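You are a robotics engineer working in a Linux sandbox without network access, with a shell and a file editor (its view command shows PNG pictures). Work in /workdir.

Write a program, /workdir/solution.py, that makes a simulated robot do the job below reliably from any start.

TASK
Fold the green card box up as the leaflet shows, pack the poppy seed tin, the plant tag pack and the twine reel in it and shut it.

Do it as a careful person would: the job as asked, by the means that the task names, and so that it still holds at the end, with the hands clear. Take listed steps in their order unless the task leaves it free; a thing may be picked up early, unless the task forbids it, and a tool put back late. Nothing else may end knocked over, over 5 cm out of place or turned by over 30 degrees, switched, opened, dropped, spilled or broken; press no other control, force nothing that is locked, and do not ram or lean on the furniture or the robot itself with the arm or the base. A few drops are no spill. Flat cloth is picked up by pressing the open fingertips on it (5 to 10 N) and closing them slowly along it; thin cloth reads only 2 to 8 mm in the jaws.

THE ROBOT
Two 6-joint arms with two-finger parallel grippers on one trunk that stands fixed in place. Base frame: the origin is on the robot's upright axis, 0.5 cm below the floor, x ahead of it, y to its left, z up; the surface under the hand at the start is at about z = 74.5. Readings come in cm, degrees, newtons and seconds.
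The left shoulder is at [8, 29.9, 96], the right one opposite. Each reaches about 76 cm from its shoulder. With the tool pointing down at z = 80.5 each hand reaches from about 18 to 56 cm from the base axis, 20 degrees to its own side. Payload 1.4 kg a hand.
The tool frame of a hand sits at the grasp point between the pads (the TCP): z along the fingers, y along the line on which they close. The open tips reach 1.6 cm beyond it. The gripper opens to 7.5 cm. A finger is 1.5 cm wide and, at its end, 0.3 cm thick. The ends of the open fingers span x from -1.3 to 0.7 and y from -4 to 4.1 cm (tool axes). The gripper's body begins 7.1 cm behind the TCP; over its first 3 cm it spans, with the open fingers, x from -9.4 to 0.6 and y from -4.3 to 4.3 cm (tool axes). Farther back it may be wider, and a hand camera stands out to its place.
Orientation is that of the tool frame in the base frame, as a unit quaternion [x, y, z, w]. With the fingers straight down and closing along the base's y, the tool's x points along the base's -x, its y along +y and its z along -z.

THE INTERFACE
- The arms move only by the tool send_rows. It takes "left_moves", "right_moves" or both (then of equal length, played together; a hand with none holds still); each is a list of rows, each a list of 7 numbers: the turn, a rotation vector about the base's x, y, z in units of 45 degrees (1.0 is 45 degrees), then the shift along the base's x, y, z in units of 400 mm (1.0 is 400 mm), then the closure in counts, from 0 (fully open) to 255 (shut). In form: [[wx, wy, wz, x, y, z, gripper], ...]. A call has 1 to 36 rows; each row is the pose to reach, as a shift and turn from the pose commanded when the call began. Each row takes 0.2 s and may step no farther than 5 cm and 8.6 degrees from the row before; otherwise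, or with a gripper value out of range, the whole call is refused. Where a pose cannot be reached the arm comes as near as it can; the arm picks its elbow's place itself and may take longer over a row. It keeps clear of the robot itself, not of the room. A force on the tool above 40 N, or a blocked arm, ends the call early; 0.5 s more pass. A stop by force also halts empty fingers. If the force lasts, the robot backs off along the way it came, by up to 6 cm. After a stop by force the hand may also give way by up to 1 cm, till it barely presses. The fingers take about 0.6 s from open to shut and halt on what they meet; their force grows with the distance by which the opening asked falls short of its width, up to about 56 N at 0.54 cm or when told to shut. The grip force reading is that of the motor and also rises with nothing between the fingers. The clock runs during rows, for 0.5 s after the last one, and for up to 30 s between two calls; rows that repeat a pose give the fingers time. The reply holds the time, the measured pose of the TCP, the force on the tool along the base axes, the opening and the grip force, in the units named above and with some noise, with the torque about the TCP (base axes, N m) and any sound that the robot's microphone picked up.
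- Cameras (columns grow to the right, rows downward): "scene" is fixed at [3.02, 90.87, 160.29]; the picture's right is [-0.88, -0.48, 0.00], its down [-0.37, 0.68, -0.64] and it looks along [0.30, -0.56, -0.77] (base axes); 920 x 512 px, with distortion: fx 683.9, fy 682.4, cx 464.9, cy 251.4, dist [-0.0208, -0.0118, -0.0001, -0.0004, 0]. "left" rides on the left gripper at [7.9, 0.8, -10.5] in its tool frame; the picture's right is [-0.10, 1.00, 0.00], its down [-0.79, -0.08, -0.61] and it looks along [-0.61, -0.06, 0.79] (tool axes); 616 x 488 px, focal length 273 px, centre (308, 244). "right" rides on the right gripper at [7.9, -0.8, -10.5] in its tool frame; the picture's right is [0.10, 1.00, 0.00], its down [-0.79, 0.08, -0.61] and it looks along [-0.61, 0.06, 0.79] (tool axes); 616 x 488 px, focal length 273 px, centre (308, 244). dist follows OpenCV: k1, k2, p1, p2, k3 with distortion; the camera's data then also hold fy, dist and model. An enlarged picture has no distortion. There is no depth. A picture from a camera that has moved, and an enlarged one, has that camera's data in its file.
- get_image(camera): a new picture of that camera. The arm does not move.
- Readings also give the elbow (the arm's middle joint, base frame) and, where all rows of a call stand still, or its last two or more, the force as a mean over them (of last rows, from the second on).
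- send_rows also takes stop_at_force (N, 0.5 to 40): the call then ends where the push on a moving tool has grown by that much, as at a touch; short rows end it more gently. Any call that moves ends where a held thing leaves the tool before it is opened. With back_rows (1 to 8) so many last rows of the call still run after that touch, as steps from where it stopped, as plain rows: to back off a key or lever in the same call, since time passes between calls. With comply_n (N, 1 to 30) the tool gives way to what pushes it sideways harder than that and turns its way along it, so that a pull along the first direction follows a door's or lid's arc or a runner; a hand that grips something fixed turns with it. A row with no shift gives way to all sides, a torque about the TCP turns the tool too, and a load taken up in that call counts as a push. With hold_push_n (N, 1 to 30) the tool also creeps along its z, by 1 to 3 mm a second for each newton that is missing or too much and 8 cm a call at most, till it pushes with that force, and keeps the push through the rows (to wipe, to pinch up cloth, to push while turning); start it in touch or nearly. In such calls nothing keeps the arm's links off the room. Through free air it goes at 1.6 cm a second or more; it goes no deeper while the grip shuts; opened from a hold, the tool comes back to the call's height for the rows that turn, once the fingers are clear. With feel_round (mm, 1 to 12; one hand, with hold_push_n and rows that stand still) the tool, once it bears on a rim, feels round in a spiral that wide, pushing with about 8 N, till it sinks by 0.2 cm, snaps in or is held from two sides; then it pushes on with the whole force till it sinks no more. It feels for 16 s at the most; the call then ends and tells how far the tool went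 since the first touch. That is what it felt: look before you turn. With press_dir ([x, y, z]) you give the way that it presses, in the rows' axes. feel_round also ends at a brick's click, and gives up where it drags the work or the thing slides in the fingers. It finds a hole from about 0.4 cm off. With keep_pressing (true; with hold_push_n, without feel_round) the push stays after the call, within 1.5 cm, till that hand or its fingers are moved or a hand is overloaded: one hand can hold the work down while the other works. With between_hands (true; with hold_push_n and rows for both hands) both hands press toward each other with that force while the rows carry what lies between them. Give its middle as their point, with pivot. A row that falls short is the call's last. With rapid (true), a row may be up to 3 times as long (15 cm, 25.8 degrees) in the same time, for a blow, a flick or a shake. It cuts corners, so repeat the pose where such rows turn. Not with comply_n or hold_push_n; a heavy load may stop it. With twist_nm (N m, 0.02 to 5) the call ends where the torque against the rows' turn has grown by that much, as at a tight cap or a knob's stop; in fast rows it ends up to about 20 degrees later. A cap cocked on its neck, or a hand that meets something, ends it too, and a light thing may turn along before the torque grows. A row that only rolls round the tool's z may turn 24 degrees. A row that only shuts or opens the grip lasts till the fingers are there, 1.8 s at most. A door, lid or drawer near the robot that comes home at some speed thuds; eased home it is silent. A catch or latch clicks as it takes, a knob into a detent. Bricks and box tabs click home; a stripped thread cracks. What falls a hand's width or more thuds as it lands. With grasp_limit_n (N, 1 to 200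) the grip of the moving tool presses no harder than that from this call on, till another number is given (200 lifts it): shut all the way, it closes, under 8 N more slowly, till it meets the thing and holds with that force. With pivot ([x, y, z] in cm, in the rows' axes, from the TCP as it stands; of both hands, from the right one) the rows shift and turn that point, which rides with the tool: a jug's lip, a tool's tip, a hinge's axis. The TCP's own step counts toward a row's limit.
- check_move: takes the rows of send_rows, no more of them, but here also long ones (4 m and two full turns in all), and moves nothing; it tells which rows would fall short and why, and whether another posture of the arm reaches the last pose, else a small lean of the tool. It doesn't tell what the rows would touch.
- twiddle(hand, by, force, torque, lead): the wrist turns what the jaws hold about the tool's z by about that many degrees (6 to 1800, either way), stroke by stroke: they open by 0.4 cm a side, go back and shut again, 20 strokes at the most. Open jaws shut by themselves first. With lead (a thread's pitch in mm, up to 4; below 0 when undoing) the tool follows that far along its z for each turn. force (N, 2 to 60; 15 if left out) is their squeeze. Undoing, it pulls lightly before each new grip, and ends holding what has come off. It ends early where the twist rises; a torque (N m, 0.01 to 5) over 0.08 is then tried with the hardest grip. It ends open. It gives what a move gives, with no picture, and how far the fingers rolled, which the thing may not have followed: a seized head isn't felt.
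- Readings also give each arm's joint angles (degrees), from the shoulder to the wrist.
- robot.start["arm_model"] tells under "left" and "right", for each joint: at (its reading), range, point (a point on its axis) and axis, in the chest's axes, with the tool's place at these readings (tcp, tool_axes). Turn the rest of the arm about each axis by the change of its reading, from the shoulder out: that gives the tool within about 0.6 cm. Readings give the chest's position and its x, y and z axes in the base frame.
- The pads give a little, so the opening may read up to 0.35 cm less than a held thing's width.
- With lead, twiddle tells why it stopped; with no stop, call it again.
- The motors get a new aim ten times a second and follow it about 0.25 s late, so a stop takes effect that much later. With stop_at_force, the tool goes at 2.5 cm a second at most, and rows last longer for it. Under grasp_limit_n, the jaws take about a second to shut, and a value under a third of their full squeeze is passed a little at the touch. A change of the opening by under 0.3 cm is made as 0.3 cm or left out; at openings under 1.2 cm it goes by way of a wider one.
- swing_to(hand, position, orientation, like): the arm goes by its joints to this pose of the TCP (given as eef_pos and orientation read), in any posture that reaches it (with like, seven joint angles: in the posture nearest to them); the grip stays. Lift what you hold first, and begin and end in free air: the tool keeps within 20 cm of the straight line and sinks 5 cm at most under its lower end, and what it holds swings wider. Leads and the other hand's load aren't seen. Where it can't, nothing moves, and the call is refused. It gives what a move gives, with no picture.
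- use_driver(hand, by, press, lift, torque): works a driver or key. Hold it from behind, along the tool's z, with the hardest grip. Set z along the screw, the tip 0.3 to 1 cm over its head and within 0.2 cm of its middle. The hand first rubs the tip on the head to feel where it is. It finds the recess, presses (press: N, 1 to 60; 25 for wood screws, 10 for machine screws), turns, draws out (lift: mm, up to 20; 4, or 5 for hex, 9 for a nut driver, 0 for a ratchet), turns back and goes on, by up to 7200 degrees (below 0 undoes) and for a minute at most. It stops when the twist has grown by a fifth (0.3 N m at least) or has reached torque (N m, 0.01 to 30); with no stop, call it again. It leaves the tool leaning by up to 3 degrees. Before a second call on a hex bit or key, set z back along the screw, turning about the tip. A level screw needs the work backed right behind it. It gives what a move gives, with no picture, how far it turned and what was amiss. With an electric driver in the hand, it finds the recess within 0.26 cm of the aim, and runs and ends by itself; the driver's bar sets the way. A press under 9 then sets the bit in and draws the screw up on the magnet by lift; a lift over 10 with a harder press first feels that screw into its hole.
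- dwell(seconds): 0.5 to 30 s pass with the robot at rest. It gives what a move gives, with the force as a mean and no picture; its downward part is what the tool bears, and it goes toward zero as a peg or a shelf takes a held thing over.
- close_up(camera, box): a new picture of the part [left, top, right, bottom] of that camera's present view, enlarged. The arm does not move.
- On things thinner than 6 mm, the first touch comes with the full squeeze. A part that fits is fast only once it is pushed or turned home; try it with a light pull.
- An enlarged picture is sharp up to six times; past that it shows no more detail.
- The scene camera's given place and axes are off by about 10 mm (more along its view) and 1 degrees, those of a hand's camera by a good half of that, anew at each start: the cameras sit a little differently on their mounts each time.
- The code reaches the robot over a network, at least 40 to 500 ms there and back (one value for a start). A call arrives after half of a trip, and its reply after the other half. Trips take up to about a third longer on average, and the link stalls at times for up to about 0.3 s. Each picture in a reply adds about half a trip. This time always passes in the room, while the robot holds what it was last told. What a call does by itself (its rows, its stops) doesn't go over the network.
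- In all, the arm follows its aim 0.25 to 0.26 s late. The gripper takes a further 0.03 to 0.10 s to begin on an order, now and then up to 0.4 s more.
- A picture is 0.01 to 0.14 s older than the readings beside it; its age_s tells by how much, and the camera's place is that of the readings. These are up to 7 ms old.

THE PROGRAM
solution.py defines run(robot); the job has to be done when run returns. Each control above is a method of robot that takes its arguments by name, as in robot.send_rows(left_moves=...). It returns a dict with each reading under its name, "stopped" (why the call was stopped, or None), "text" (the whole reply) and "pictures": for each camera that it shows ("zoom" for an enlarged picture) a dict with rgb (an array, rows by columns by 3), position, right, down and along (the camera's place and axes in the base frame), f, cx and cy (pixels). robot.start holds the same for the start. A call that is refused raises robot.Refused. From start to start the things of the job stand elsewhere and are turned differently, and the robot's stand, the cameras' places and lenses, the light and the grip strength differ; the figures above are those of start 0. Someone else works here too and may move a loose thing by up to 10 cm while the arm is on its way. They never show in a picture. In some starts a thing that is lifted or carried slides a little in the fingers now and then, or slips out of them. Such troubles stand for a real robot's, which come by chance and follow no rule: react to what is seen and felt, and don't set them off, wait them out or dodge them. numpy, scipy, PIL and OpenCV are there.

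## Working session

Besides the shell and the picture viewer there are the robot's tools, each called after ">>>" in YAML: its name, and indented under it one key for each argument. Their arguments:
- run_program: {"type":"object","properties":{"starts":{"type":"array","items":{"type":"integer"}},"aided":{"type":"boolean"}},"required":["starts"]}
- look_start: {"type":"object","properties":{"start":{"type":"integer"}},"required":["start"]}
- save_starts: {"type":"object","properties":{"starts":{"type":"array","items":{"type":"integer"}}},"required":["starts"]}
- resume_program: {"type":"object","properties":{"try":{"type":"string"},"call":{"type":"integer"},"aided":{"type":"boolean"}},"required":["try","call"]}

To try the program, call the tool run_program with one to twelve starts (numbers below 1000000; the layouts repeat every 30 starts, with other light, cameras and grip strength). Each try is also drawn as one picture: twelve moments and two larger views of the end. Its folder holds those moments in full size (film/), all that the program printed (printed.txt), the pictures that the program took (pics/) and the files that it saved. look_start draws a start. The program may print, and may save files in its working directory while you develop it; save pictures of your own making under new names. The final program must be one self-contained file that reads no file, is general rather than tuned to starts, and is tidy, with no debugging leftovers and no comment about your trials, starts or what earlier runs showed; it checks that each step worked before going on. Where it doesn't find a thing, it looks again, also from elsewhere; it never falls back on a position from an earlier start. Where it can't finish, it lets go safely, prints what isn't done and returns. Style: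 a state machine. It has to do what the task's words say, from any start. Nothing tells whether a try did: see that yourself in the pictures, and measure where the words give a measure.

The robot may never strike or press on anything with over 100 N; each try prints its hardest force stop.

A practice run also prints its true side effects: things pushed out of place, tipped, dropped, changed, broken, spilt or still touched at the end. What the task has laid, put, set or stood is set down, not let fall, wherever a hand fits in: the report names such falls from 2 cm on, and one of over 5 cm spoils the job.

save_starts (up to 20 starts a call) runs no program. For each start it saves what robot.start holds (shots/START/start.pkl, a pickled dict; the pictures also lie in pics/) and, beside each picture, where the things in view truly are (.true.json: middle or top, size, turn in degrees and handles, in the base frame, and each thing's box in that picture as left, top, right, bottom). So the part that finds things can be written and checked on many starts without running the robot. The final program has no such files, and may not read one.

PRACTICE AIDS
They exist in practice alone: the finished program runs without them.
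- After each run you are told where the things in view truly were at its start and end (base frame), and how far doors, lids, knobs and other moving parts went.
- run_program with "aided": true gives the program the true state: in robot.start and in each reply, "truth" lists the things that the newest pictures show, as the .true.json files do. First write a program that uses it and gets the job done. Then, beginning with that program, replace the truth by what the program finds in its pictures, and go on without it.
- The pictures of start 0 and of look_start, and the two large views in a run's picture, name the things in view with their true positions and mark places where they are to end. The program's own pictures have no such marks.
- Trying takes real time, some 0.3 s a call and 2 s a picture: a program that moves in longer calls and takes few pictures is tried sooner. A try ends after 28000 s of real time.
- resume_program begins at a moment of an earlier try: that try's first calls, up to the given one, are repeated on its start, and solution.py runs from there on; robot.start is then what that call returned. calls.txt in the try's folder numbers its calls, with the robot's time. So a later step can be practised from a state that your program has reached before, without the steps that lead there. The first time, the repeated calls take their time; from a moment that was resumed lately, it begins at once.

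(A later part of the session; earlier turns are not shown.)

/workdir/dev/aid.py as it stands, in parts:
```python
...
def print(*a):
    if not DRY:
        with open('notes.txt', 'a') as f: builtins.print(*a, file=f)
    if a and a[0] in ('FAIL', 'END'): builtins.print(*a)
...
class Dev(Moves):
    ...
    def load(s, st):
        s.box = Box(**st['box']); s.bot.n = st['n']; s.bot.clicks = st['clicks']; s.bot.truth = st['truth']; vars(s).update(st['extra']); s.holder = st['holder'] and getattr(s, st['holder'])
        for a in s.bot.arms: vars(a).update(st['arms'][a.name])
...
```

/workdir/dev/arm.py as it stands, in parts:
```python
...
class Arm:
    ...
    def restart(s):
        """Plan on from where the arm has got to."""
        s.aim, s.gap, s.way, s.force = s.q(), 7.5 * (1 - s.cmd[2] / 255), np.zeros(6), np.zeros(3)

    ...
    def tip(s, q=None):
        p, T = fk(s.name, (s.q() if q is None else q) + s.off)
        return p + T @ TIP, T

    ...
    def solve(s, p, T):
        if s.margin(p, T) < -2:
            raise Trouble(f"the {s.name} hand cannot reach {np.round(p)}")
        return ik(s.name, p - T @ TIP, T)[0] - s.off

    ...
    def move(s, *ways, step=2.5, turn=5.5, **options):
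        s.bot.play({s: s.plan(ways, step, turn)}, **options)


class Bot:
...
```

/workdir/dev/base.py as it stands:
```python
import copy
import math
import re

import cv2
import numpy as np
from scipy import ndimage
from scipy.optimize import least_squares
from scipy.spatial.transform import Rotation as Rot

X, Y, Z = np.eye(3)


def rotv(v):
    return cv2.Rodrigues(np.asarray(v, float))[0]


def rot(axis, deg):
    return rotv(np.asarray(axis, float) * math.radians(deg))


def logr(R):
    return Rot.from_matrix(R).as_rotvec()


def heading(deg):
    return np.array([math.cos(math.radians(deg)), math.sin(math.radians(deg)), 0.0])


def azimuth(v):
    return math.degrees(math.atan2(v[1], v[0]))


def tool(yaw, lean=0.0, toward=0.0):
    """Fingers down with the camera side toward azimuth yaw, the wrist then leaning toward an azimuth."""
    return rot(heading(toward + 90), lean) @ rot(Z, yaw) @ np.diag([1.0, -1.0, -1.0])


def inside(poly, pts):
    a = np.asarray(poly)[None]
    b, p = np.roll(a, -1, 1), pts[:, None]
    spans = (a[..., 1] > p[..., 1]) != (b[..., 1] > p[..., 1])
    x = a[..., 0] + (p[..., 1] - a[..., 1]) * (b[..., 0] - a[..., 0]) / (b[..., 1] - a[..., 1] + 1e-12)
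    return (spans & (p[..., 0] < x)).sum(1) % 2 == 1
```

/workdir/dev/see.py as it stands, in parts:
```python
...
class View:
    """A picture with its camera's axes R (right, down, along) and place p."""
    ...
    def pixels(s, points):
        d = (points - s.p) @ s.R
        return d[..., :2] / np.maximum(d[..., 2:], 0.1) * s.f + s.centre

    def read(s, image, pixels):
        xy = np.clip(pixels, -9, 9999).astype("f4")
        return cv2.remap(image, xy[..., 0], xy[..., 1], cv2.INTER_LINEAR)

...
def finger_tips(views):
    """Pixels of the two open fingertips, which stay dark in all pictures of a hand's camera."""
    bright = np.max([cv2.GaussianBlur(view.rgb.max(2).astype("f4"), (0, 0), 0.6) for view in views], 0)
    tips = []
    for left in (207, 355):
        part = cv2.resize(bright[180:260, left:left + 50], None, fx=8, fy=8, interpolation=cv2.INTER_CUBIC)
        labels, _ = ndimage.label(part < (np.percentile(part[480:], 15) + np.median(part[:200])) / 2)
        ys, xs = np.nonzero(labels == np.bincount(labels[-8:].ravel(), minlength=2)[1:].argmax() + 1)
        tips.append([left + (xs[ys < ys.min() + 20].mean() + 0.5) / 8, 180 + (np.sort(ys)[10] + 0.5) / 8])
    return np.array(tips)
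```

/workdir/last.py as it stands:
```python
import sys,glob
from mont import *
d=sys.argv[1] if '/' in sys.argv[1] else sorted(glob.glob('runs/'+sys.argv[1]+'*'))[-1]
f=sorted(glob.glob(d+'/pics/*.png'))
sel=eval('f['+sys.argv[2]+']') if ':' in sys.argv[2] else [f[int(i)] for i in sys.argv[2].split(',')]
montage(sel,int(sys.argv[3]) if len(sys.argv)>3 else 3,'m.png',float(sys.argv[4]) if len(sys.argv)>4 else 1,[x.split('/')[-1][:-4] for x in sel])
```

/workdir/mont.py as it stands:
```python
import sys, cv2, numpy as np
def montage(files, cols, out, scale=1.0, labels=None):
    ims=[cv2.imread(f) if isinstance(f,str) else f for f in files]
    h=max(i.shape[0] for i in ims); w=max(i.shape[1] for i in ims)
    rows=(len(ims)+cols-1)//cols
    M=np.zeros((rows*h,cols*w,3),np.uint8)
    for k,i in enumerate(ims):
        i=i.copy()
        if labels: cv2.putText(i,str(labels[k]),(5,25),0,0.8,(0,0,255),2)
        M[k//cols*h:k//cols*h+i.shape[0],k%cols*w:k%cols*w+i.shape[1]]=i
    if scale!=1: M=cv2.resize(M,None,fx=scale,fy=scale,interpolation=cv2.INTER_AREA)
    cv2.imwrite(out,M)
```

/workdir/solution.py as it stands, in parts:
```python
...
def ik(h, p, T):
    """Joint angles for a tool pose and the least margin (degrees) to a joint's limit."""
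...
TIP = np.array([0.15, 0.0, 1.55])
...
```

```bash
cd /workdir && grep -n "def tilt_back" -A22 old/dev2/ops.py | cut -c1-220; cat dev/flapopt.py
```

```text
244:    def tilt_back(s, arm):
245-        """Stand the box on its back wall; half way up it is drawn near, where the wrist can lean farthest."""
246-        def ways(angles, places, press):
247-            steps = np.linspace(0, 1, 2 + int(abs(angles[1] - angles[0]) / 4 + abs(places[1] - places[0])))
248-            boxes = [s.box.but({"back": np.interp(t, (0, 1), angles)}, "back").moved(X * (np.interp(t, (0, 1), places) - x) + Z * 0.4 * (not press)) for t in steps]
249-            return s.carried(sided("side", arm.side), (2.5, 12.2 * arm.side), s.T(arm, 180, 51, 180), boxes, force=-press * Z)
250-        x = s.box.p[0]
251-        start, stand = ways((0, 52), (x, x), 3), [w for w in ways((32, 89), (28.5, 28.5), 4) if arm.margin(w["p"], w["R"]) > 4]
252-        s.pinch(arm, start[0], 2.5)
253-        arm.move(*start, *ways((52, 28), (x, x), 0), *ways((28, 32), (x, 28.5), 0))
254-        s.note("near", arm)
255-        arm.move(*stand, rest=1)
256-        s.note("tilt", arm)
257-        s.bot.wait(6.0)
258-        s.note("tilt", arm)
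259-        arm.move(*stand[:3:-1], *ways((45, 45), (28.5, 37), 0), *ways((45, 0), (37, 37), 0))
260-        s.box = s.box.moved(X * (37 - x))
261-        s.expect({"back": 39})
262-        s.unpinch(arm, 2.5)
263-        s.look(arm, "back")
264-
265-    def slide(s, arm, place, turn):
266-        """Take the box by its right side and slide it to a place and heading."""
for n in 'base kin model see arm'.split(): exec(open('dev/%s.py'%n).read())
np.set_printoptions(suppress=True,linewidth=200,precision=0)
SPH=np.load('dev/spheres.npy')[:15]
def plate(q):
    p,T,P,A=fk('left',q,True); C=[]
    for x in SPH:
        k=int(x[0])
        if k==3: C.append(T@x[1:4]+p)
        else:
            a,b=((1,2),(2,3),(3,4))[k]; e=P[b]-P[a]; e/=np.linalg.norm(e); C.append(x[1:4]@np.array([e,A[1],np.cross(e,A[1])])+P[b])
    C=np.array(C); return (np.maximum(C[:,0]-14,np.maximum(C[:,2]-91,80-C[:,2]))-SPH[:,4]).min()
def ways(pose,panel,spot,facing,last,sink=0,swivel=0,back=33,z=74.3):
    B=Box(rot(Z,pose[2]),np.r_[pose[:2],z]).but({'back':back})
    out=np.cross(Z,[*PANELS[panel][2],0]); grip=np.array([np.cross(out,facing*Z),facing*Z,-out]).T; W=[]
    for th in (90,70,50,30):
        b=B.but({panel:th}); R=b.frame(panel)[0]@grip; W.append((b.on(panel,*spot)-4.2*R[:,2],R))
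    for th in np.linspace(30,last,8):
        t=(th-30)/117; b=B.moved(turn=swivel*t).but({'back':back-sink*t}).but({'back':back,panel:th},'back'); W.append((b.on(panel,*spot),b.frame(panel)[0]@grip))
    return [ik('left',p-R@TIP,R) for p,R in W]
if __name__=='__main__':
  for a in (((36,20.7,-42),'wing-',(19.8,-11.2),1,163),((34,20.8,27),'wing+',(19.8,11.2),-1,160,0,-27),((35,21.5,92),'tuck',(25.5,5.5),-1,130,23)):
    W=ways(*a); print(a[1],np.array([w[1] for w in W]),np.array([plate(w[0]) for w in W if w[0] is not None]),W[0][0],W[3][0],W[-1][0])
```

```bash
cd /workdir && grep -h "pinch\|over\|leant\|tilt" runs/064_start15/notes.txt runs/065_start15/notes.txt| cut -c1-190 | tail -16; python3 last.py 069_start28 -12: 4 0.45 2>&1 | tail -2; ls runs/069_start28 runs/069_start28/film
```

```text
123 pinch l [-4.8  9.9  1.3] e [-0.6  0.  -0.2] F [-1  1  2] g 0.2 box (40.6, 14.7, -96.0, 0)
124 tilt l [-8.3  9.8  2.5] e [-1.8 -0.1 -0.4] F [-3  1 12] g 0.2 side+ 80 fear+ 80 front 52 top 1 side- 72 inner 1 back -1 box (36.0, 15.1, -96.0, 52)
152 pinch l [-0.7 -9.9  1.9] e [-0.7 -0.2 -0.6] F [0 0 1] g 0.2 box (40.3, 14.7, -95.0, 0)
181 pinch l [1.4 9.7 1.4] e [-1.1  0.1 -1.2] F [0 0 2] g 0.2
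183 tilt l [-1.   9.5  5.4] e [ 0.2 -0.1  0.9] F [-3  0 11] g 0.2 side+ 90 bear+ 89 back 78 lid 0 bear- 88 box (36.0, 14.9, -92.0, 78)
184 tilt l [-1.   9.5  5.4] e [ 0.2 -0.1  0.9] F [-2  0 12] g 0.2 bear- 89
187 pinch l [-0.7 -9.8  1.8] e [-0.7 -0.1 -0.7] F [-1  2  2] g 0.22 side- 89 box (37.0, 15.6, -92.0, 0)
190 pinch l [ 16.4 -11.    7.8] e [-0.4 -0.1 -0.6] F [ 0 -4 -2] g 0.22 wing- 29 bear- 84 lid 2 back 33 box (36.6, 20.2, -133.0, 2)
191 over l [16.7 -7.3  7.5] e [-0.   0.3 -0.9] F [-4  0  2] g 0.22 wing- 143 lid 6 box (37.4, 20.1, -135.0, 6)
196 pinch l [-0.5 -9.9  1.8] e [-0.5 -0.2 -0.7] F [0 0 2] g 0.2 box (35.5, 20.4, -130.0, 0)
199 pinch l [16.8 11.1  7.1] e [-0.5  0.2 -0.7] F [0 0 2] g 0.2 wing+ 30 lid 3 back 32 box (34.4, 20.3, -64.0, 5)
200 over l [18.6 -2.   7.1] e [-0.2 -0.2 -0.6] F [-4  4  3] g 0.2 wing+ 153 lid 7 box (34.8, 20.8, -93.0, 8)
205 pinch l [-0.7 -9.7  1.8] e [-0.7 -0.  -0.8] F [0 0 1] g 0.2 box (34.3, 20.9, -78.0, 0)
209 pinch l [21.7  6.2  9.9] e [-0.4  0.7 -0.5] F [-2  0  3] g 0.29 tuck 27 lid 3 box (34.7, 20.6, 1.0, 3)
210 over l [21.4  5.9  3.3] e [-0.5  0.4 -1.3] F [-3  2  3] g 0.27 tuck 130 box (34.7, 20.6, 0.0, 26)
215 pinch l [-0.2 -9.2  1.8] e [-0.2  0.5 -0.7] F [0 1 1] g 0.2 box (34.5, 20.2, 1.0, 0)
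runs/069_start28:
calls.txt
film
film.png
log.pkl
looks.pkl
notes.txt
pics
printed.txt
saves.pkl
solution.py

runs/069_start28/film:
00_0s.png
01_19s.png
02_62s.png
03_86s.png
04_129s.png
05_168s.png
06_237s.png
07_296s.png
08_413s.png
09_514s.png
10_677s.png
11_734s.png
```

View /workdir/runs/069_start28/film/11_734s.png

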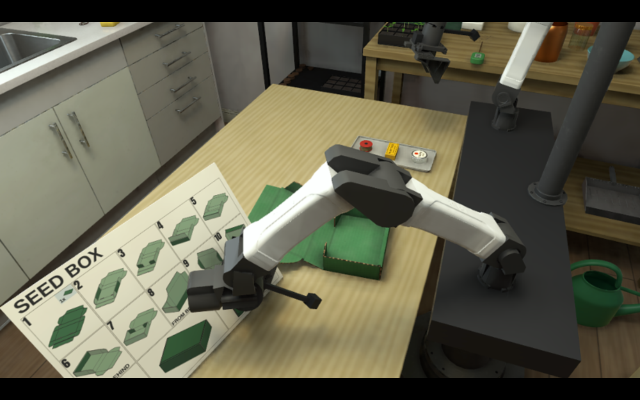

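```bash
cd /workdir && cat lg.py; python3 lg.py 069_start28 473 481 left; python3 lg.py 069_start28 506 512 left
```

```text
"""lg.py RUN from to arm [angles]"""
import sys,pickle,glob
for n in 'base kin model see arm'.split(): exec(open('dev/%s.py'%n).read())
exec(open('dev/aid.py').read().split('class DevBot')[0]); print=builtins.print
np.set_printoptions(suppress=True,linewidth=200)
d=sorted(glob.glob('runs/'+sys.argv[1]+'*'))[0]; h=sys.argv[4]; T={}
sv=[pickle.loads(v) for v in pickle.load(open(d+'/saves.pkl','rb')).values()]; sh=sv[-1]['extra'].get('shift',(np.eye(3),0))
for n,name,tag,r,pics,A in pickle.load(open(d+'/log.pkl','rb')):
    T.update({t['name']:t for t in r.get('truth') or []})
    if int(sys.argv[2])<=n<=int(sys.argv[3]) and name!='get_image':
        b=truth_box(T.values()); R=sh[0]@b.R; a=A[h]; P=[]
        for q in (a['q'],a['aim']): p,M=fk(h,q+a['off']); P.append(R.T@(p+M@TIP-b.p-sh[1]))
        print(n,P[0].round(1),'e',(P[0]-P[1]).round(1),'dq',(a['q']-a['aim']).round(),'F',np.round(r[h+'_ft_force']),r[h+'_opening'],*['%s %.0f'%(k,b.angles[k]) for k in sys.argv[5:]])
474 [-14.6   2.1  25.1] e [ 0.  -0.   0.3] dq [ 0. -1. -0.  0.  0. -0.] F [ 2. -0.  2.] 7.47
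476 [ 17.4 -11.3   7. ] e [-0.2  0.2  0.1] dq [-0.  0.  0. -0.  1. -1.] F [-1. -0. -1.] 0.34
478 [17.4 -7.4  7.3] e [ 0.8 -0.4  0.1] dq [ 1. -1. -0. -1.  3. -0.] F [-5. -3.  3.] 0.19
479 [17.3 -7.6  7.3] e [ 0.5 -0.2  0.1] dq [ 1. -1. -0. -0.  2. -1.] F [-5. -2.  2.] 0.19
481 [17.4 -9.4  7.4] e [-0.5 -0.4 -0.6] dq [ 0.  1. -0.  1. -1. -0.] F [ 4. -1. -1.] 0.19
507 [-5.7 13.7 25.1] e [-0.1 -0.1  0.3] dq [ 0. -1. -0.  0.  0.  0.] F [ 2. -0.  2.] 7.44
509 [16.6 13.3  7. ] e [ 0.1 -0.2  1. ] dq [-0. -1.  1. -0. -1.  1.] F [-2. -2. -0.] 0.0
511 [16.6 13.3  7. ] e [ 0.1 -0.2  1. ] dq [-0. -1.  1. -0. -1.  1.] F [-2. -2.  0.] 0.0
```

```bash
cd /workdir && cat runs/069_start28/printed.txt | cut -c1-300 | tail -5; python3 - <<'E'
import json,glob
for s in range(30):
    T={}
    for f in glob.glob('shots/%d/**/*.true.json'%s,recursive=True):
        d=json.load(open(f)); d=d if isinstance(d,list) else d.get('things',d)
        for t in d: T[t['name']]=t
    if s==28: print([k for k in T if 'card box' not in k]); print([T[k] for k in T if 'leaf' in k])
    b=T['green card box']['centre']
    L=[T[k] for k in T if 'leaf' in k]
    print(s,[round(x) for x in b[:2]],[( [round(x) for x in t['centre']],t.get('size'),t.get('yaw')) for t in L])
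E
```

```text
FAIL left_wing Trouble('the fingers have not got hold of the card')
0 [35, 23] []
1 [49, 18] []
2 [40, 12] []
3 [39, 28] []
4 [46, 27] []
5 [47, 33] []
6 [38, 22] []
7 [50, 27] []
8 [49, 24] []
9 [39, 20] []
10 [40, 12] []
11 [40, 14] []
12 [47, 21] []
13 [48, 27] []
14 [44, 12] []
15 [45, 18] []
16 [45, 22] []
17 [42, 23] []
18 [41, 9] []
19 [35, 26] []
20 [43, 19] []
21 [44, 16] []
22 [42, 12] []
23 [44, 20] []
24 [49, 18] []
25 [33, 21] []
26 [44, 13] []
27 [49, 7] []
['poppy seed tin', 'plant tag pack', 'twine reel', 'goods tray']
[]
28 [40, 6] []
29 [43, 14] []
```

```bash
cd /workdir && cat mont.py | head -20; cat > /tmp/leaf.py <<'E'
import pickle,sys,json,glob
for n in 'base kin model see'.split(): exec(open('dev/%s.py'%n).read())
ims=[]
for s in map(int,sys.argv[1:]):
    S=pickle.load(open('shots/%d/start.pkl'%s,'rb')); v=View(S['pictures']['scene'])
    xs=np.arange(95,15,-.3); ys=np.arange(80,-30,-.3)
    G=np.stack([*np.meshgrid(xs,ys,indexing='ij'),np.full((len(xs),len(ys)),74.3)],-1)
    im=v.read(v.rgb,v.pixels(G)).copy()
    for x in range(20,95,10): cv2.line(im,(0,int((95-x)/.3)),(999,int((95-x)/.3)),(0,0,255) if x==50 else (90,90,90),1)
    for y in range(-20,80,10): cv2.line(im,(int((80-y)/.3),0),(int((80-y)/.3),999),(0,0,255) if y==40 else (90,90,90),1)
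    cv2.putText(im,str(s),(5,20),0,.7,(255,0,0),2); ims.append(im)
while len(ims)%4: ims.append(ims[0]*0)
cv2.imwrite('m.png',np.vstack([np.hstack(ims[i:i+4]) for i in range(0,len(ims),4)])[...,::-1])
E
python3 /tmp/leaf.py 28 27 25 18 0 2 19 6 11 22 3 9
```

```text
import sys, cv2, numpy as np
def montage(files, cols, out, scale=1.0, labels=None):
    ims=[cv2.imread(f) if isinstance(f,str) else f for f in files]
    h=max(i.shape[0] for i in ims); w=max(i.shape[1] for i in ims)
    rows=(len(ims)+cols-1)//cols
    M=np.zeros((rows*h,cols*w,3),np.uint8)
    for k,i in enumerate(ims):
        i=i.copy()
        if labels: cv2.putText(i,str(labels[k]),(5,25),0,0.8,(0,0,255),2)
        M[k//cols*h:k//cols*h+i.shape[0],k%cols*w:k%cols*w+i.shape[1]]=i
    if scale!=1: M=cv2.resize(M,None,fx=scale,fy=scale,interpolation=cv2.INTER_AREA)
    cv2.imwrite(out,M)
```

View /workdir/m.png

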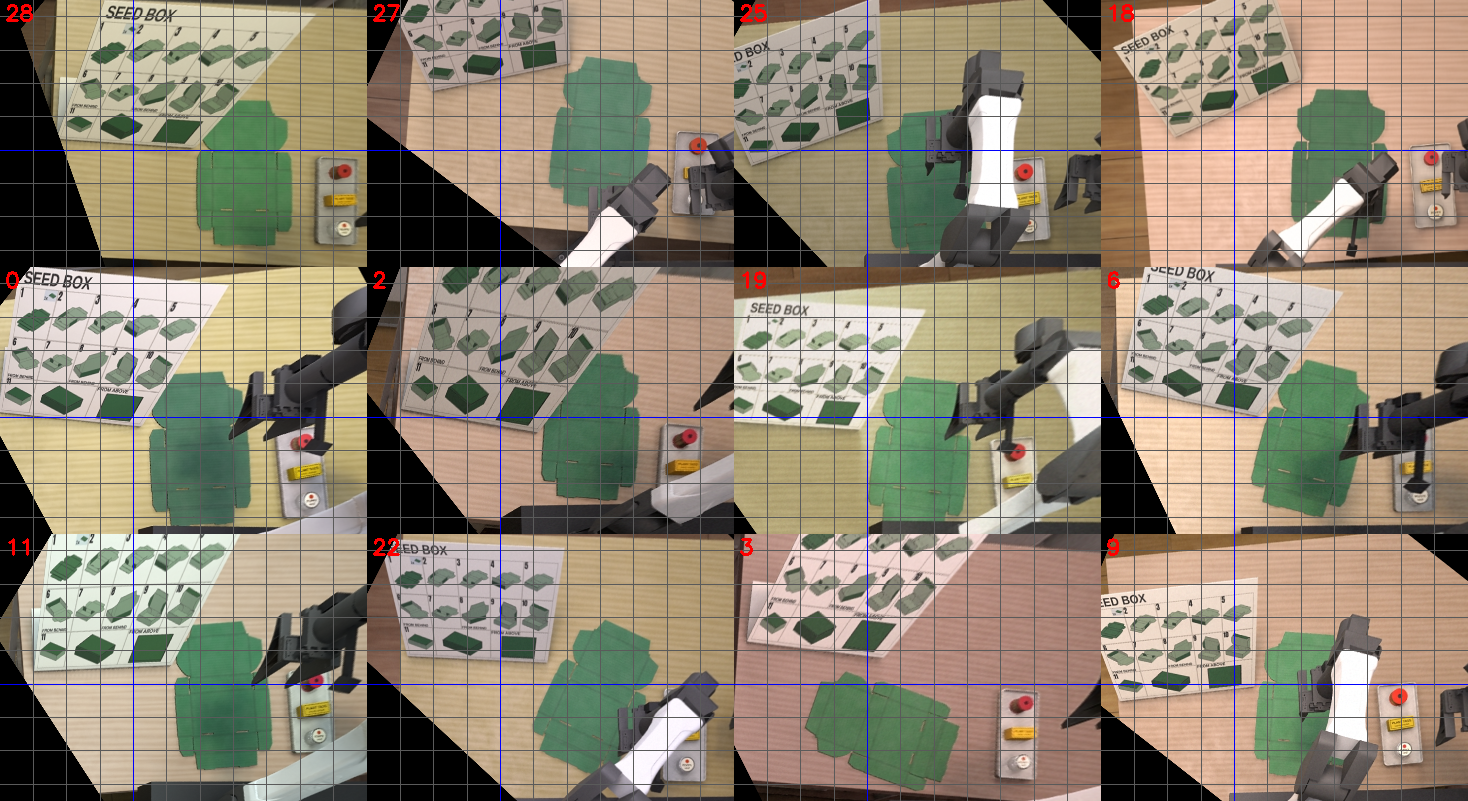

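```bash
cd /workdir && cat last.py; ls runs/069_start28/pics | grep png | tail -12 | tr '\n' ' '; python3 - <<'E'
import glob,mont
f=sorted(glob.glob('runs/069_start28/pics/*.png'))
print(len(f))
mont.montage([f[i] for i in (22,23,-6,-4,-2,-1)],3,'m.png',0.8)
E
```

```text
import sys,glob
from mont import *
d=sys.argv[1] if '/' in sys.argv[1] else sorted(glob.glob('runs/'+sys.argv[1]+'*'))[-1]
f=sorted(glob.glob(d+'/pics/*.png'))
sel=eval('f['+sys.argv[2]+']') if ':' in sys.argv[2] else [f[int(i)] for i in sys.argv[2].split(',')]
montage(sel,int(sys.argv[3]) if len(sys.argv)>3 else 3,'m.png',float(sys.argv[4]) if len(sys.argv)>4 else 1,[x.split('/')[-1][:-4] for x in sel])
428_left.png 429_right.png 454_left.png 481_right.png 503_left.png 504_right.png 517_left.png 518_right.png 538_left.png 539_right.png 553_left.png 554_right.png 60
```

View /workdir/m.png

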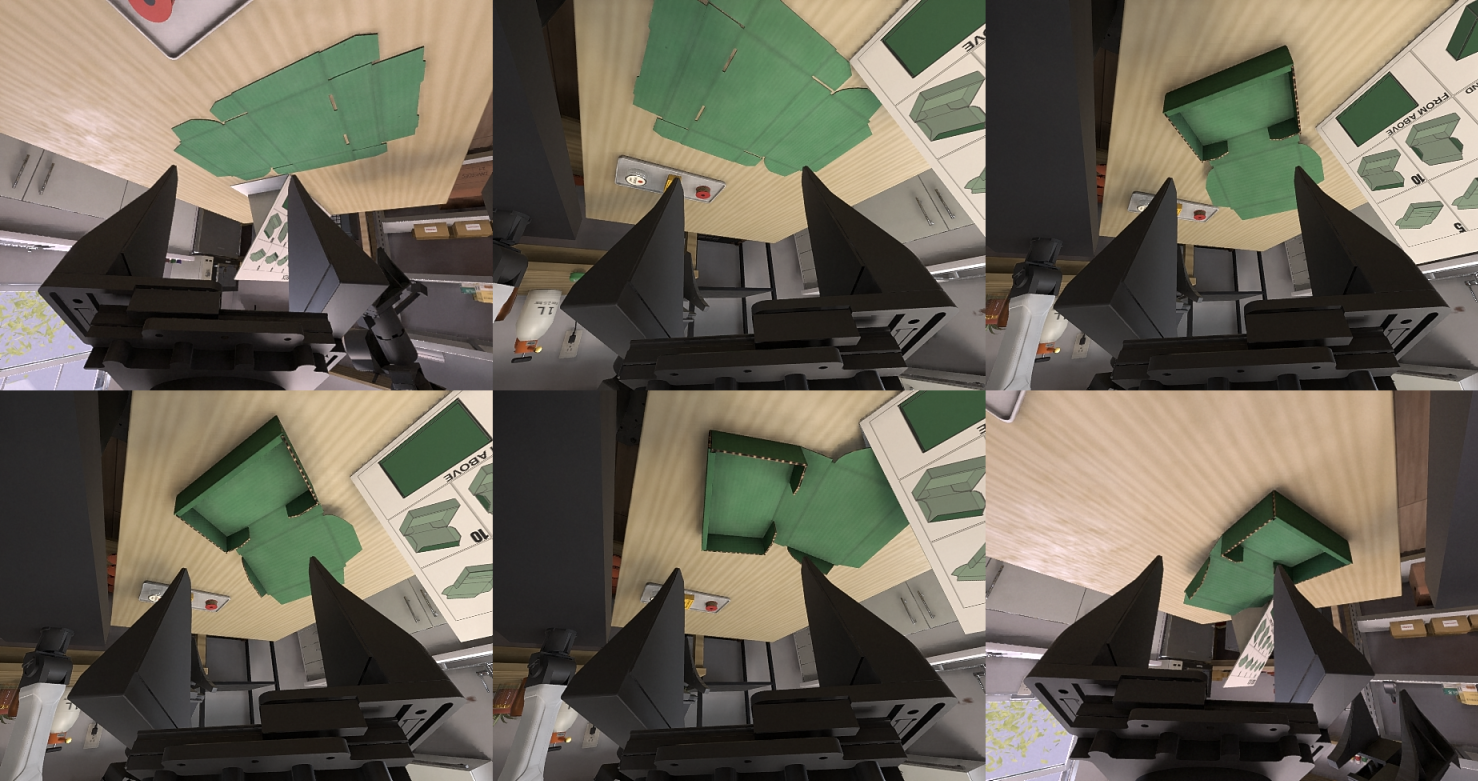

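```bash
cd /workdir && cat dev/base.py dev/kin.py dev/model.py dev/see.py dev/arm.py > solution.py && cat >> solution.py <<'E'

def run(robot):
    np.set_printoptions(suppress=True, precision=1)
    bot = Bot(robot); a = bot.left
    T = tool(0, 60, 180)
    T = tool(0, 60, 180) @ rot(Z, 0)
    for y, z in ((24, 79), (24, 88), (36, 79), (36, 88)):
        a.move(dict(p=np.array([40, y, 97.0]), R=T, gap=0, swing=True), dict(p=np.array([46, y, z])))
        try:
            a.move(dict(p=np.array([68, y, z])), stop_at_force=6, step=1)
        except Trouble as e:
            print(e); a.restart()
        print(y, z, a.tip()[0], bot.last['left_ft_force'], [l for l in bot.last['text'].split('\n') if 'lean' in l])
        a.move(dict(p=np.array([44, y, z])))
E
```

```text
(no output)
```

>>> run_program:
  starts: [28]
  aided: true

```text
start 28: the program crashed; ended at 0 s after 0 calls; force stops 0; side effects: none; picture: runs/070_start28/film.png
truly, at the start (base frame, cm): green card box middle [40.0, 6.4, 75.0], turned -91.0 degrees; poppy seed tin middle [28.1, -20.3, 76.2], turned -92.0 degrees; green card box inside top [40.1, 6.4, 75.1], turned -91.0 degrees; plant tag pack middle [36.7, -20.7, 76.1], turned -88.0 degrees; twine reel middle [45.2, -21.0, 76.2], turned -92.0 degrees; green card box inner wall middle [25.6, 6.6, 75.0], turned to 0.0 degrees (shut 90.0, open 0.0); green card box wall top middle [28.3, 6.6, 75.0], turned to -0.0 degrees (shut 90.0, open 0.0); green card box front wall middle [30.9, 6.6, 75.0], turned to -0.0 degrees (shut 90.0, open 0.0); goods tray middle [36.7, -20.7, 75.4], turned -92.0 degrees; green card box left front ear middle [30.9, 18.6, 75.0], turned to -0.0 degrees (shut 90.0, open 0.0); green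 card box right front ear middle [30.6, -5.4, 75.0], turned to -0.0 degrees (shut 90.0, open 0.0); green card box left side middle [40.2, 18.4, 75.0], turned to 0.0 degrees (shut 90.0, open 0.0); green card box right side middle [39.8, -5.6, 75.0], turned to 0.0 degrees (shut 90.0, open 0.0); green card box back wall middle [49.0, 6.3, 75.0], turned to -0.0 degrees (shut 90.0, open 0.0); green card box left back ear middle [49.1, 18.3, 75.0], turned to 0.0 degrees (shut 90.0, open 0.0); green card box right back ear middle [48.8, -5.7, 75.0], turned to 0.0 degrees (shut 90.0, open 0.0)
truly, at the end (base frame, cm): green card box middle [40.0, 6.4, 75.0], turned -91.0 degrees; poppy seed tin middle [28.1, -20.3, 76.2], turned -92.0 degrees; green card box inside top [40.1, 6.4, 75.1], turned -91.0 degrees; plant tag pack middle [36.7, -20.7, 76.1], turned -88.0 degrees; twine reel middle [45.2, -21.0, 76.2], turned -92.0 degrees; green card box inner wall middle [25.6, 6.6, 75.0], turned to 0.0 degrees (shut 90.0, open 0.0); green card box wall top middle [28.3, 6.6, 75.0], turned to -0.0 degrees (shut 90.0, open 0.0); green card box front wall middle [30.9, 6.6, 75.0], turned to -0.0 degrees (shut 90.0, open 0.0); goods tray middle [36.7, -20.7, 75.4], turned -92.0 degrees; green card box left front ear middle [30.9, 18.6, 75.0], turned to -0.0 degrees (shut 90.0, open 0.0); green card box right front ear middle [30.6, -5.4, 75.0], turned to -0.0 degrees (shut 90.0, open 0.0); green card box left side middle [40.2, 18.4, 75.0], turned to 0.0 degrees (shut 90.0, open 0.0); green card box right side middle [39.8, -5.6, 75.0], turned to 0.0 degrees (shut 90.0, open 0.0); green card box back wall middle [49.0, 6.3, 75.0], turned to -0.0 degrees (shut 90.0, open 0.0);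 green card box left back ear middle [49.1, 18.3, 75.0], turned to 0.0 degrees (shut 90.0, open 0.0); green card box right back ear middle [48.8, -5.7, 75.0], turned to 0.0 degrees (shut 90.0, open 0.0)
truly, parts that move: green card box inner wall turns from 90 (shut) to 0 (open) degrees: 0 at the start, 0 to 0 on the way, 0 at the end; green card box wall top turns from 90 (shut) to 0 (open) degrees: -0 at the start, -0 to -0 on the way, -0 at the end; green card box front wall turns from 90 (shut) to 0 (open) degrees: -0 at the start, -0 to -0 on the way, -0 at the end; green card box left front ear turns from 90 (shut) to 0 (open) degrees: -0 at the start, -0 to -0 on the way, -0 at the end; green card box right front ear turns from 90 (shut) to 0 (open) degrees: -0 at the start, -0 to -0 on the way, -0 at the end; green card box left side turns from 90 (shut) to 0 (open) degrees: 0 at the start, 0 to 0 on the way, 0 at the end; green card box right side turns from 90 (shut) to 0 (open) degrees: 0 at the start, 0 to 0 on the way, 0 at the end; green card box back wall turns from 90 (shut) to 0 (open) degrees: -0 at the start, -0 to -0 on the way, -0 at the end
Traceback (most recent call last):
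  File "solution.py", line 517, in run
    a.move(dict(p=np.array([40, y, 97.0]), R=T, gap=0, swing=True), dict(p=np.array([46, y, z])))
    ~~~~~~^^^^^^^^^^^^^^^^^^^^^^^^^^^^^^^^^^^^^^^^^^^^^^^^^^^^^^^^^^^^^^^^^^^^^^^^^^^^^^^^^^^^^^^
  File "solution.py", line 448, in move
    s.bot.play({s: s.plan(ways, step, turn)}, **options)
                   ~~~~~~^^^^^^^^^^^^^^^^^^
  File "solution.py", line 419, in plan
    rv, q1 = logr(R1 @ R.T), s.solve(p1, R1)
                             ~~~~~~~^^^^^^^^
  File "solution.py", line 410, in solve
    raise Trouble(f"the {s.name} hand cannot reach {np.round(p)}")
<run_path>.Trouble: the left hand cannot reach [40. 24. 97.]
```

```bash
cd /workdir && cat > /tmp/t.py <<'E'
exec(open('solution.py').read())
for yaw,lean in ((0,60),(0,45),(180,45),(180,60),(0,30)):
    T=tool(yaw,lean,180)
    print(yaw,lean,[round(ik('left',np.array(p)-T@TIP,T)[1]) for p in ((44,24,97),(46,24,79),(46,24,88),(68,24,79),(68,24,88),(46,36,79))])
E
python3 /tmp/t.py
```

```text
0 60 [-53, -54, -54, -58, -58, -54]
0 45 [-51, -52, -52, -57, -57, -52]
180 45 [29, 35, 32, 14, 12, 35]
180 60 [35, 24, 29, 21, 20, 24]
0 30 [-50, -51, -51, -56, -56, -51]
```

```bash
cd /workdir && sed -i 's/T = tool(0, 60, 180).*/T = tool(180, 50, 180)/; s/\[40, y, 97.0\]/[44, y, 95.0]/' solution.py
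```

```text
(no output)
```

>>> run_program:
  starts: [28]
  aided: true

```text
start 28: the program ran to its end; ended at 50 s after 24 calls; force stops 0; side effects: none; picture: runs/071_start28/film.png
truly, at the start (base frame, cm): green card box middle [40.0, 6.4, 75.0], turned -91.0 degrees; poppy seed tin middle [28.1, -20.3, 76.2], turned -92.0 degrees; green card box inside top [40.1, 6.4, 75.1], turned -91.0 degrees; plant tag pack middle [36.7, -20.7, 76.1], turned -88.0 degrees; twine reel middle [45.2, -21.0, 76.2], turned -92.0 degrees; green card box inner wall middle [25.6, 6.6, 75.0], turned to 0.0 degrees (shut 90.0, open 0.0); green card box wall top middle [28.3, 6.6, 75.0], turned to -0.0 degrees (shut 90.0, open 0.0); green card box front wall middle [30.9, 6.6, 75.0], turned to -0.0 degrees (shut 90.0, open 0.0); goods tray middle [36.7, -20.7, 75.4], turned -92.0 degrees; green card box left front ear middle [30.9, 18.6, 75.0], turned to -0.0 degrees (shut 90.0, open 0.0); green card box right front ear middle [30.6, -5.4, 75.0], turned to -0.0 degrees (shut 90.0, open 0.0); green card box left side middle [40.2, 18.4, 75.0], turned to 0.0 degrees (shut 90.0, open 0.0); green card box right side middle [39.8, -5.6, 75.0], turned to 0.0 degrees (shut 90.0, open 0.0); green card box back wall middle [49.0, 6.3, 75.0], turned to -0.0 degrees (shut 90.0, open 0.0); green card box left back ear middle [49.1, 18.3, 75.0], turned to 0.0 degrees (shut 90.0, open 0.0); green card box right back ear middle [48.8, -5.7, 75.0], turned to 0.0 degrees (shut 90.0, open 0.0)
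truly, at the end (base frame, cm): green card box middle [40.0, 6.4, 75.0], turned -91.0 degrees; poppy seed tin middle [28.1, -20.3, 76.2], turned -92.0 degrees; green card box inside top [40.1, 6.4, 75.1], turned -91.0 degrees; plant tag pack middle [36.7, -20.7, 76.1], turned -88.0 degrees; twine reel middle [45.2, -21.0, 76.2], turned -92.0 degrees; green card box left side middle [40.2, 18.4, 75.0], turned to 0.0 degrees (shut 90.0, open 0.0); green card box left back ear middle [49.1, 18.3, 75.0], turned to 0.0 degrees (shut 90.0, open 0.0); seed box leaflet middle [65.8, 41.8, 88.1], turned -90.0 degrees; green card box left front ear middle [30.9, 18.6, 75.0], turned to -0.0 degrees (shut 90.0, open 0.0); green card box left lid wing middle [58.0, 17.1, 75.0], turned to 0.0 degrees (shut 90.0, open 0.0); goods tray middle [36.7, -20.7, 75.4], turned -92.0 degrees; green card box back wall middle [49.0, 6.3, 75.0], turned to -0.0 degrees (shut 90.0, open 0.0); green card box front wall middle [30.9, 6.6, 75.0], turned to -0.0 degrees (shut 90.0, open 0.0); green card box right front ear middle [30.6, -5.4, 75.0], turned to -0.0 degrees (shut 90.0, open 0.0); green card box wall top middle [28.3, 6.6, 75.0], turned to -0.0 degrees (shut 90.0, open 0.0); green card box right side middle [39.8, -5.6, 75.0], turned to 0.0 degrees (shut 90.0, open 0.0)
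truly, parts that move: green card box inner wall turns from 90 (shut) to 0 (open) degrees: 0 at the start, 0 to 0 on the way, 0 at the end; green card box wall top turns from 90 (shut) to 0 (open) degrees: -0 at the start, -0 to -0 on the way, -0 at the end; green card box front wall turns from 90 (shut) to 0 (open) degrees: -0 at the start, -0 to -0 on the way, -0 at the end; green card box left front ear turns from 90 (shut) to 0 (open) degrees: -0 at the start, -0 to -0 on the way, -0 at the end; green card box right front ear turns from 90 (shut) to 0 (open) degrees: -0 at the start, -0 to -0 on the way, -0 at the end; green card box left side turns from 90 (shut) to 0 (open) degrees: 0 at the start, 0 to 0 on the way, 0 at the end; green card box right side turns from 90 (shut) to 0 (open) degrees: 0 at the start, 0 to 0 on the way, 0 at the end; green card box back wall turns from 90 (shut) to 0 (open) degrees: -0 at the start, -0 to -0 on the way, -0 at the end
stopped in row 10 (left hand): the force on the tool changed by as much as was asked; the commanded pose now lies on the row's line, as far along as the tool got
24 79 [54.5 23.8 79.1] [2.6, -0.7, -0.8] []
stopped in row 16 (left hand): the force on the tool changed by as much as was asked; the commanded pose now lies on the row's line, as far along as the tool got
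24 88 [60.5 23.8 87.8] [4.1, -0.7, -0.3] []
stopped in row 12 (left hand): the force on the tool changed by as much as was asked; the commanded pose now lies on the row's line, as far along as the tool got
36 79 [56.8 36.3 79.8] [1.3, 0.9, -0.2] []
stopped in row 18 (left hand): the force on the tool changed by as much as was asked; the commanded pose now lies on the row's line, as far along as the tool got
36 88 [62.8 36.2 88.7] [3.6, 0.5, 2.0] []
```

```bash
cd /workdir && python3 - <<'E'
import pickle,glob
seen=set()
for d in sorted(glob.glob('runs/06[4-9]*')):
    s=d.split('_')[-1]
    if s in seen: continue
    try: L=pickle.load(open(d+'/log.pkl','rb'))
    except Exception as e: continue
    for e in L:
        r=[x for x in e if isinstance(x,dict) and 'truth' in x]
        t=[t for x in r for t in x['truth'] or [] if 'leaf' in t['name']]
        if t: print(s,{k:v for k,v in t[0].items() if k not in('name','box')}); seen.add(s); break
E
grep -l leaflet shots/*/pics/*.true.json shots/*/*.true.json 2>/dev/null | head -3
```

```text
start9 {'centre': [57.9, 56.5, 86.7], 'size': [42.0, 19.3, 26.5], 'yaw': -85.0, 'tilt': 0, 'foot_top_z': [73.4, 100.0]}
start25 {'centre': [60.1, 60.3, 88.1], 'size': [42.0, 19.3, 26.5], 'yaw': -70.0, 'tilt': 0, 'foot_top_z': [74.8, 101.4]}
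start28 {'centre': [63.7, 41.8, 88.1], 'size': [42.0, 19.3, 26.5], 'yaw': -94.0, 'tilt': 0, 'foot_top_z': [74.8, 101.4]}
```

```bash
cd /workdir && python3 - <<'E'
import glob,mont
f=sorted(glob.glob('runs/069_start28/pics/*right.png'))
import cv2
ims=[cv2.imread(x)[::-1,::-1] for x in f]
print([x[-14:-4] for x in f])
mont.montage([cv2.resize(ims[i][100:330,170:480],None,fx=1.6,fy=1.6) for i in (6,7,8,9,-3,-1)],3,'m.png',1)
E
```

```text
['/000_right', '/003_right', '/010_right', '/014_right', '/028_right', '/051_right', '/054_right', '/058_right', '/061_right', '/065_right', '/069_right', '/073_right', '/077_right', '/091_right', '/106_right', '/120_right', '/134_right', '/148_right', '/161_right', '/194_right', '/222_right', '/342_right', '/363_right', '/414_right', '/429_right', '/481_right', '/504_right', '/518_right', '/539_right', '/554_right']
```

```bash
cd /workdir && cat > /tmp/t.py <<'E'
import json,numpy as np,pickle
def ray(c,px):
    R=np.array([c['right'],c['down'],c['along']]).T; d=R@[(px[0]-c['cx'])/c['f'],(px[1]-c['cy'])/c['f'],1]; return np.array(c['position']),d/np.linalg.norm(d)
c=json.load(open('runs/069_start28/pics/553_left.json')); print(c)
c={**c,**c.get('camera',{})} if isinstance(c.get('camera'),dict) else c
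S=pickle.load(open('shots/28/start.pkl','rb'))['pictures']['scene']; p=np.array(S['position']); d=np.array([51,20,74.3])-p; print(p)
rays=[(p,d/np.linalg.norm(d)),ray(c,(459,37.5))]
A=sum(np.eye(3)-np.outer(d,d) for p,d in rays); b=sum((np.eye(3)-np.outer(d,d))@p for p,d in rays); x=np.linalg.solve(A,b); print(x,[np.linalg.norm(np.cross(x-p,d)) for p,d in rays])
E
python3 /tmp/t.py
```

```text
{'position': [21.02, 42.69, 108.47], 'right': [0.8832, 0.4573, 0.1041], 'down': [0.1508, -0.4871, 0.8602], 'along': [0.444, -0.7441, -0.4992], 'f': 272.7, 'cx': 308.0, 'cy': 244.0, 'age_s': 0.089}
[ 19.16  87.75 148.02]
[39.29956491 39.15885953 91.10953642] [np.float64(4.4169314525191785), np.float64(4.4169314525191865)]
```

View /workdir/m.png

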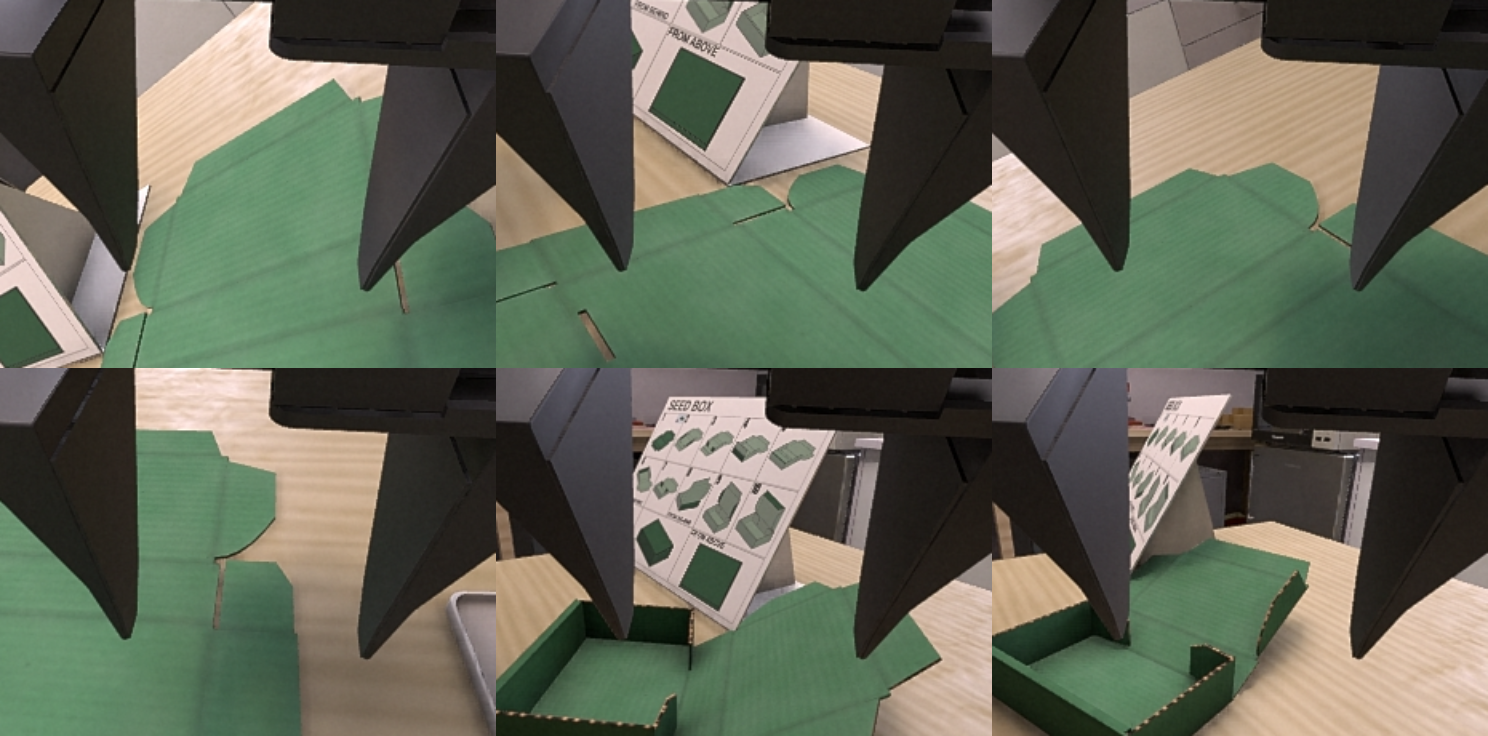

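```bash
cd /workdir && sed -i 's/%4/%5/; s/i:i+4/i:i+5/; s/len(ims),4)/len(ims),5)/; s/np.arange(80,-30,-.3)/np.arange(80,-10,-.3)/' /tmp/leaf.py && python3 /tmp/leaf.py 1 4 5 7 8 10 12 13 14 15 16 17 20 21 23 24 26 29 32 30
```

```text
(no output)
```

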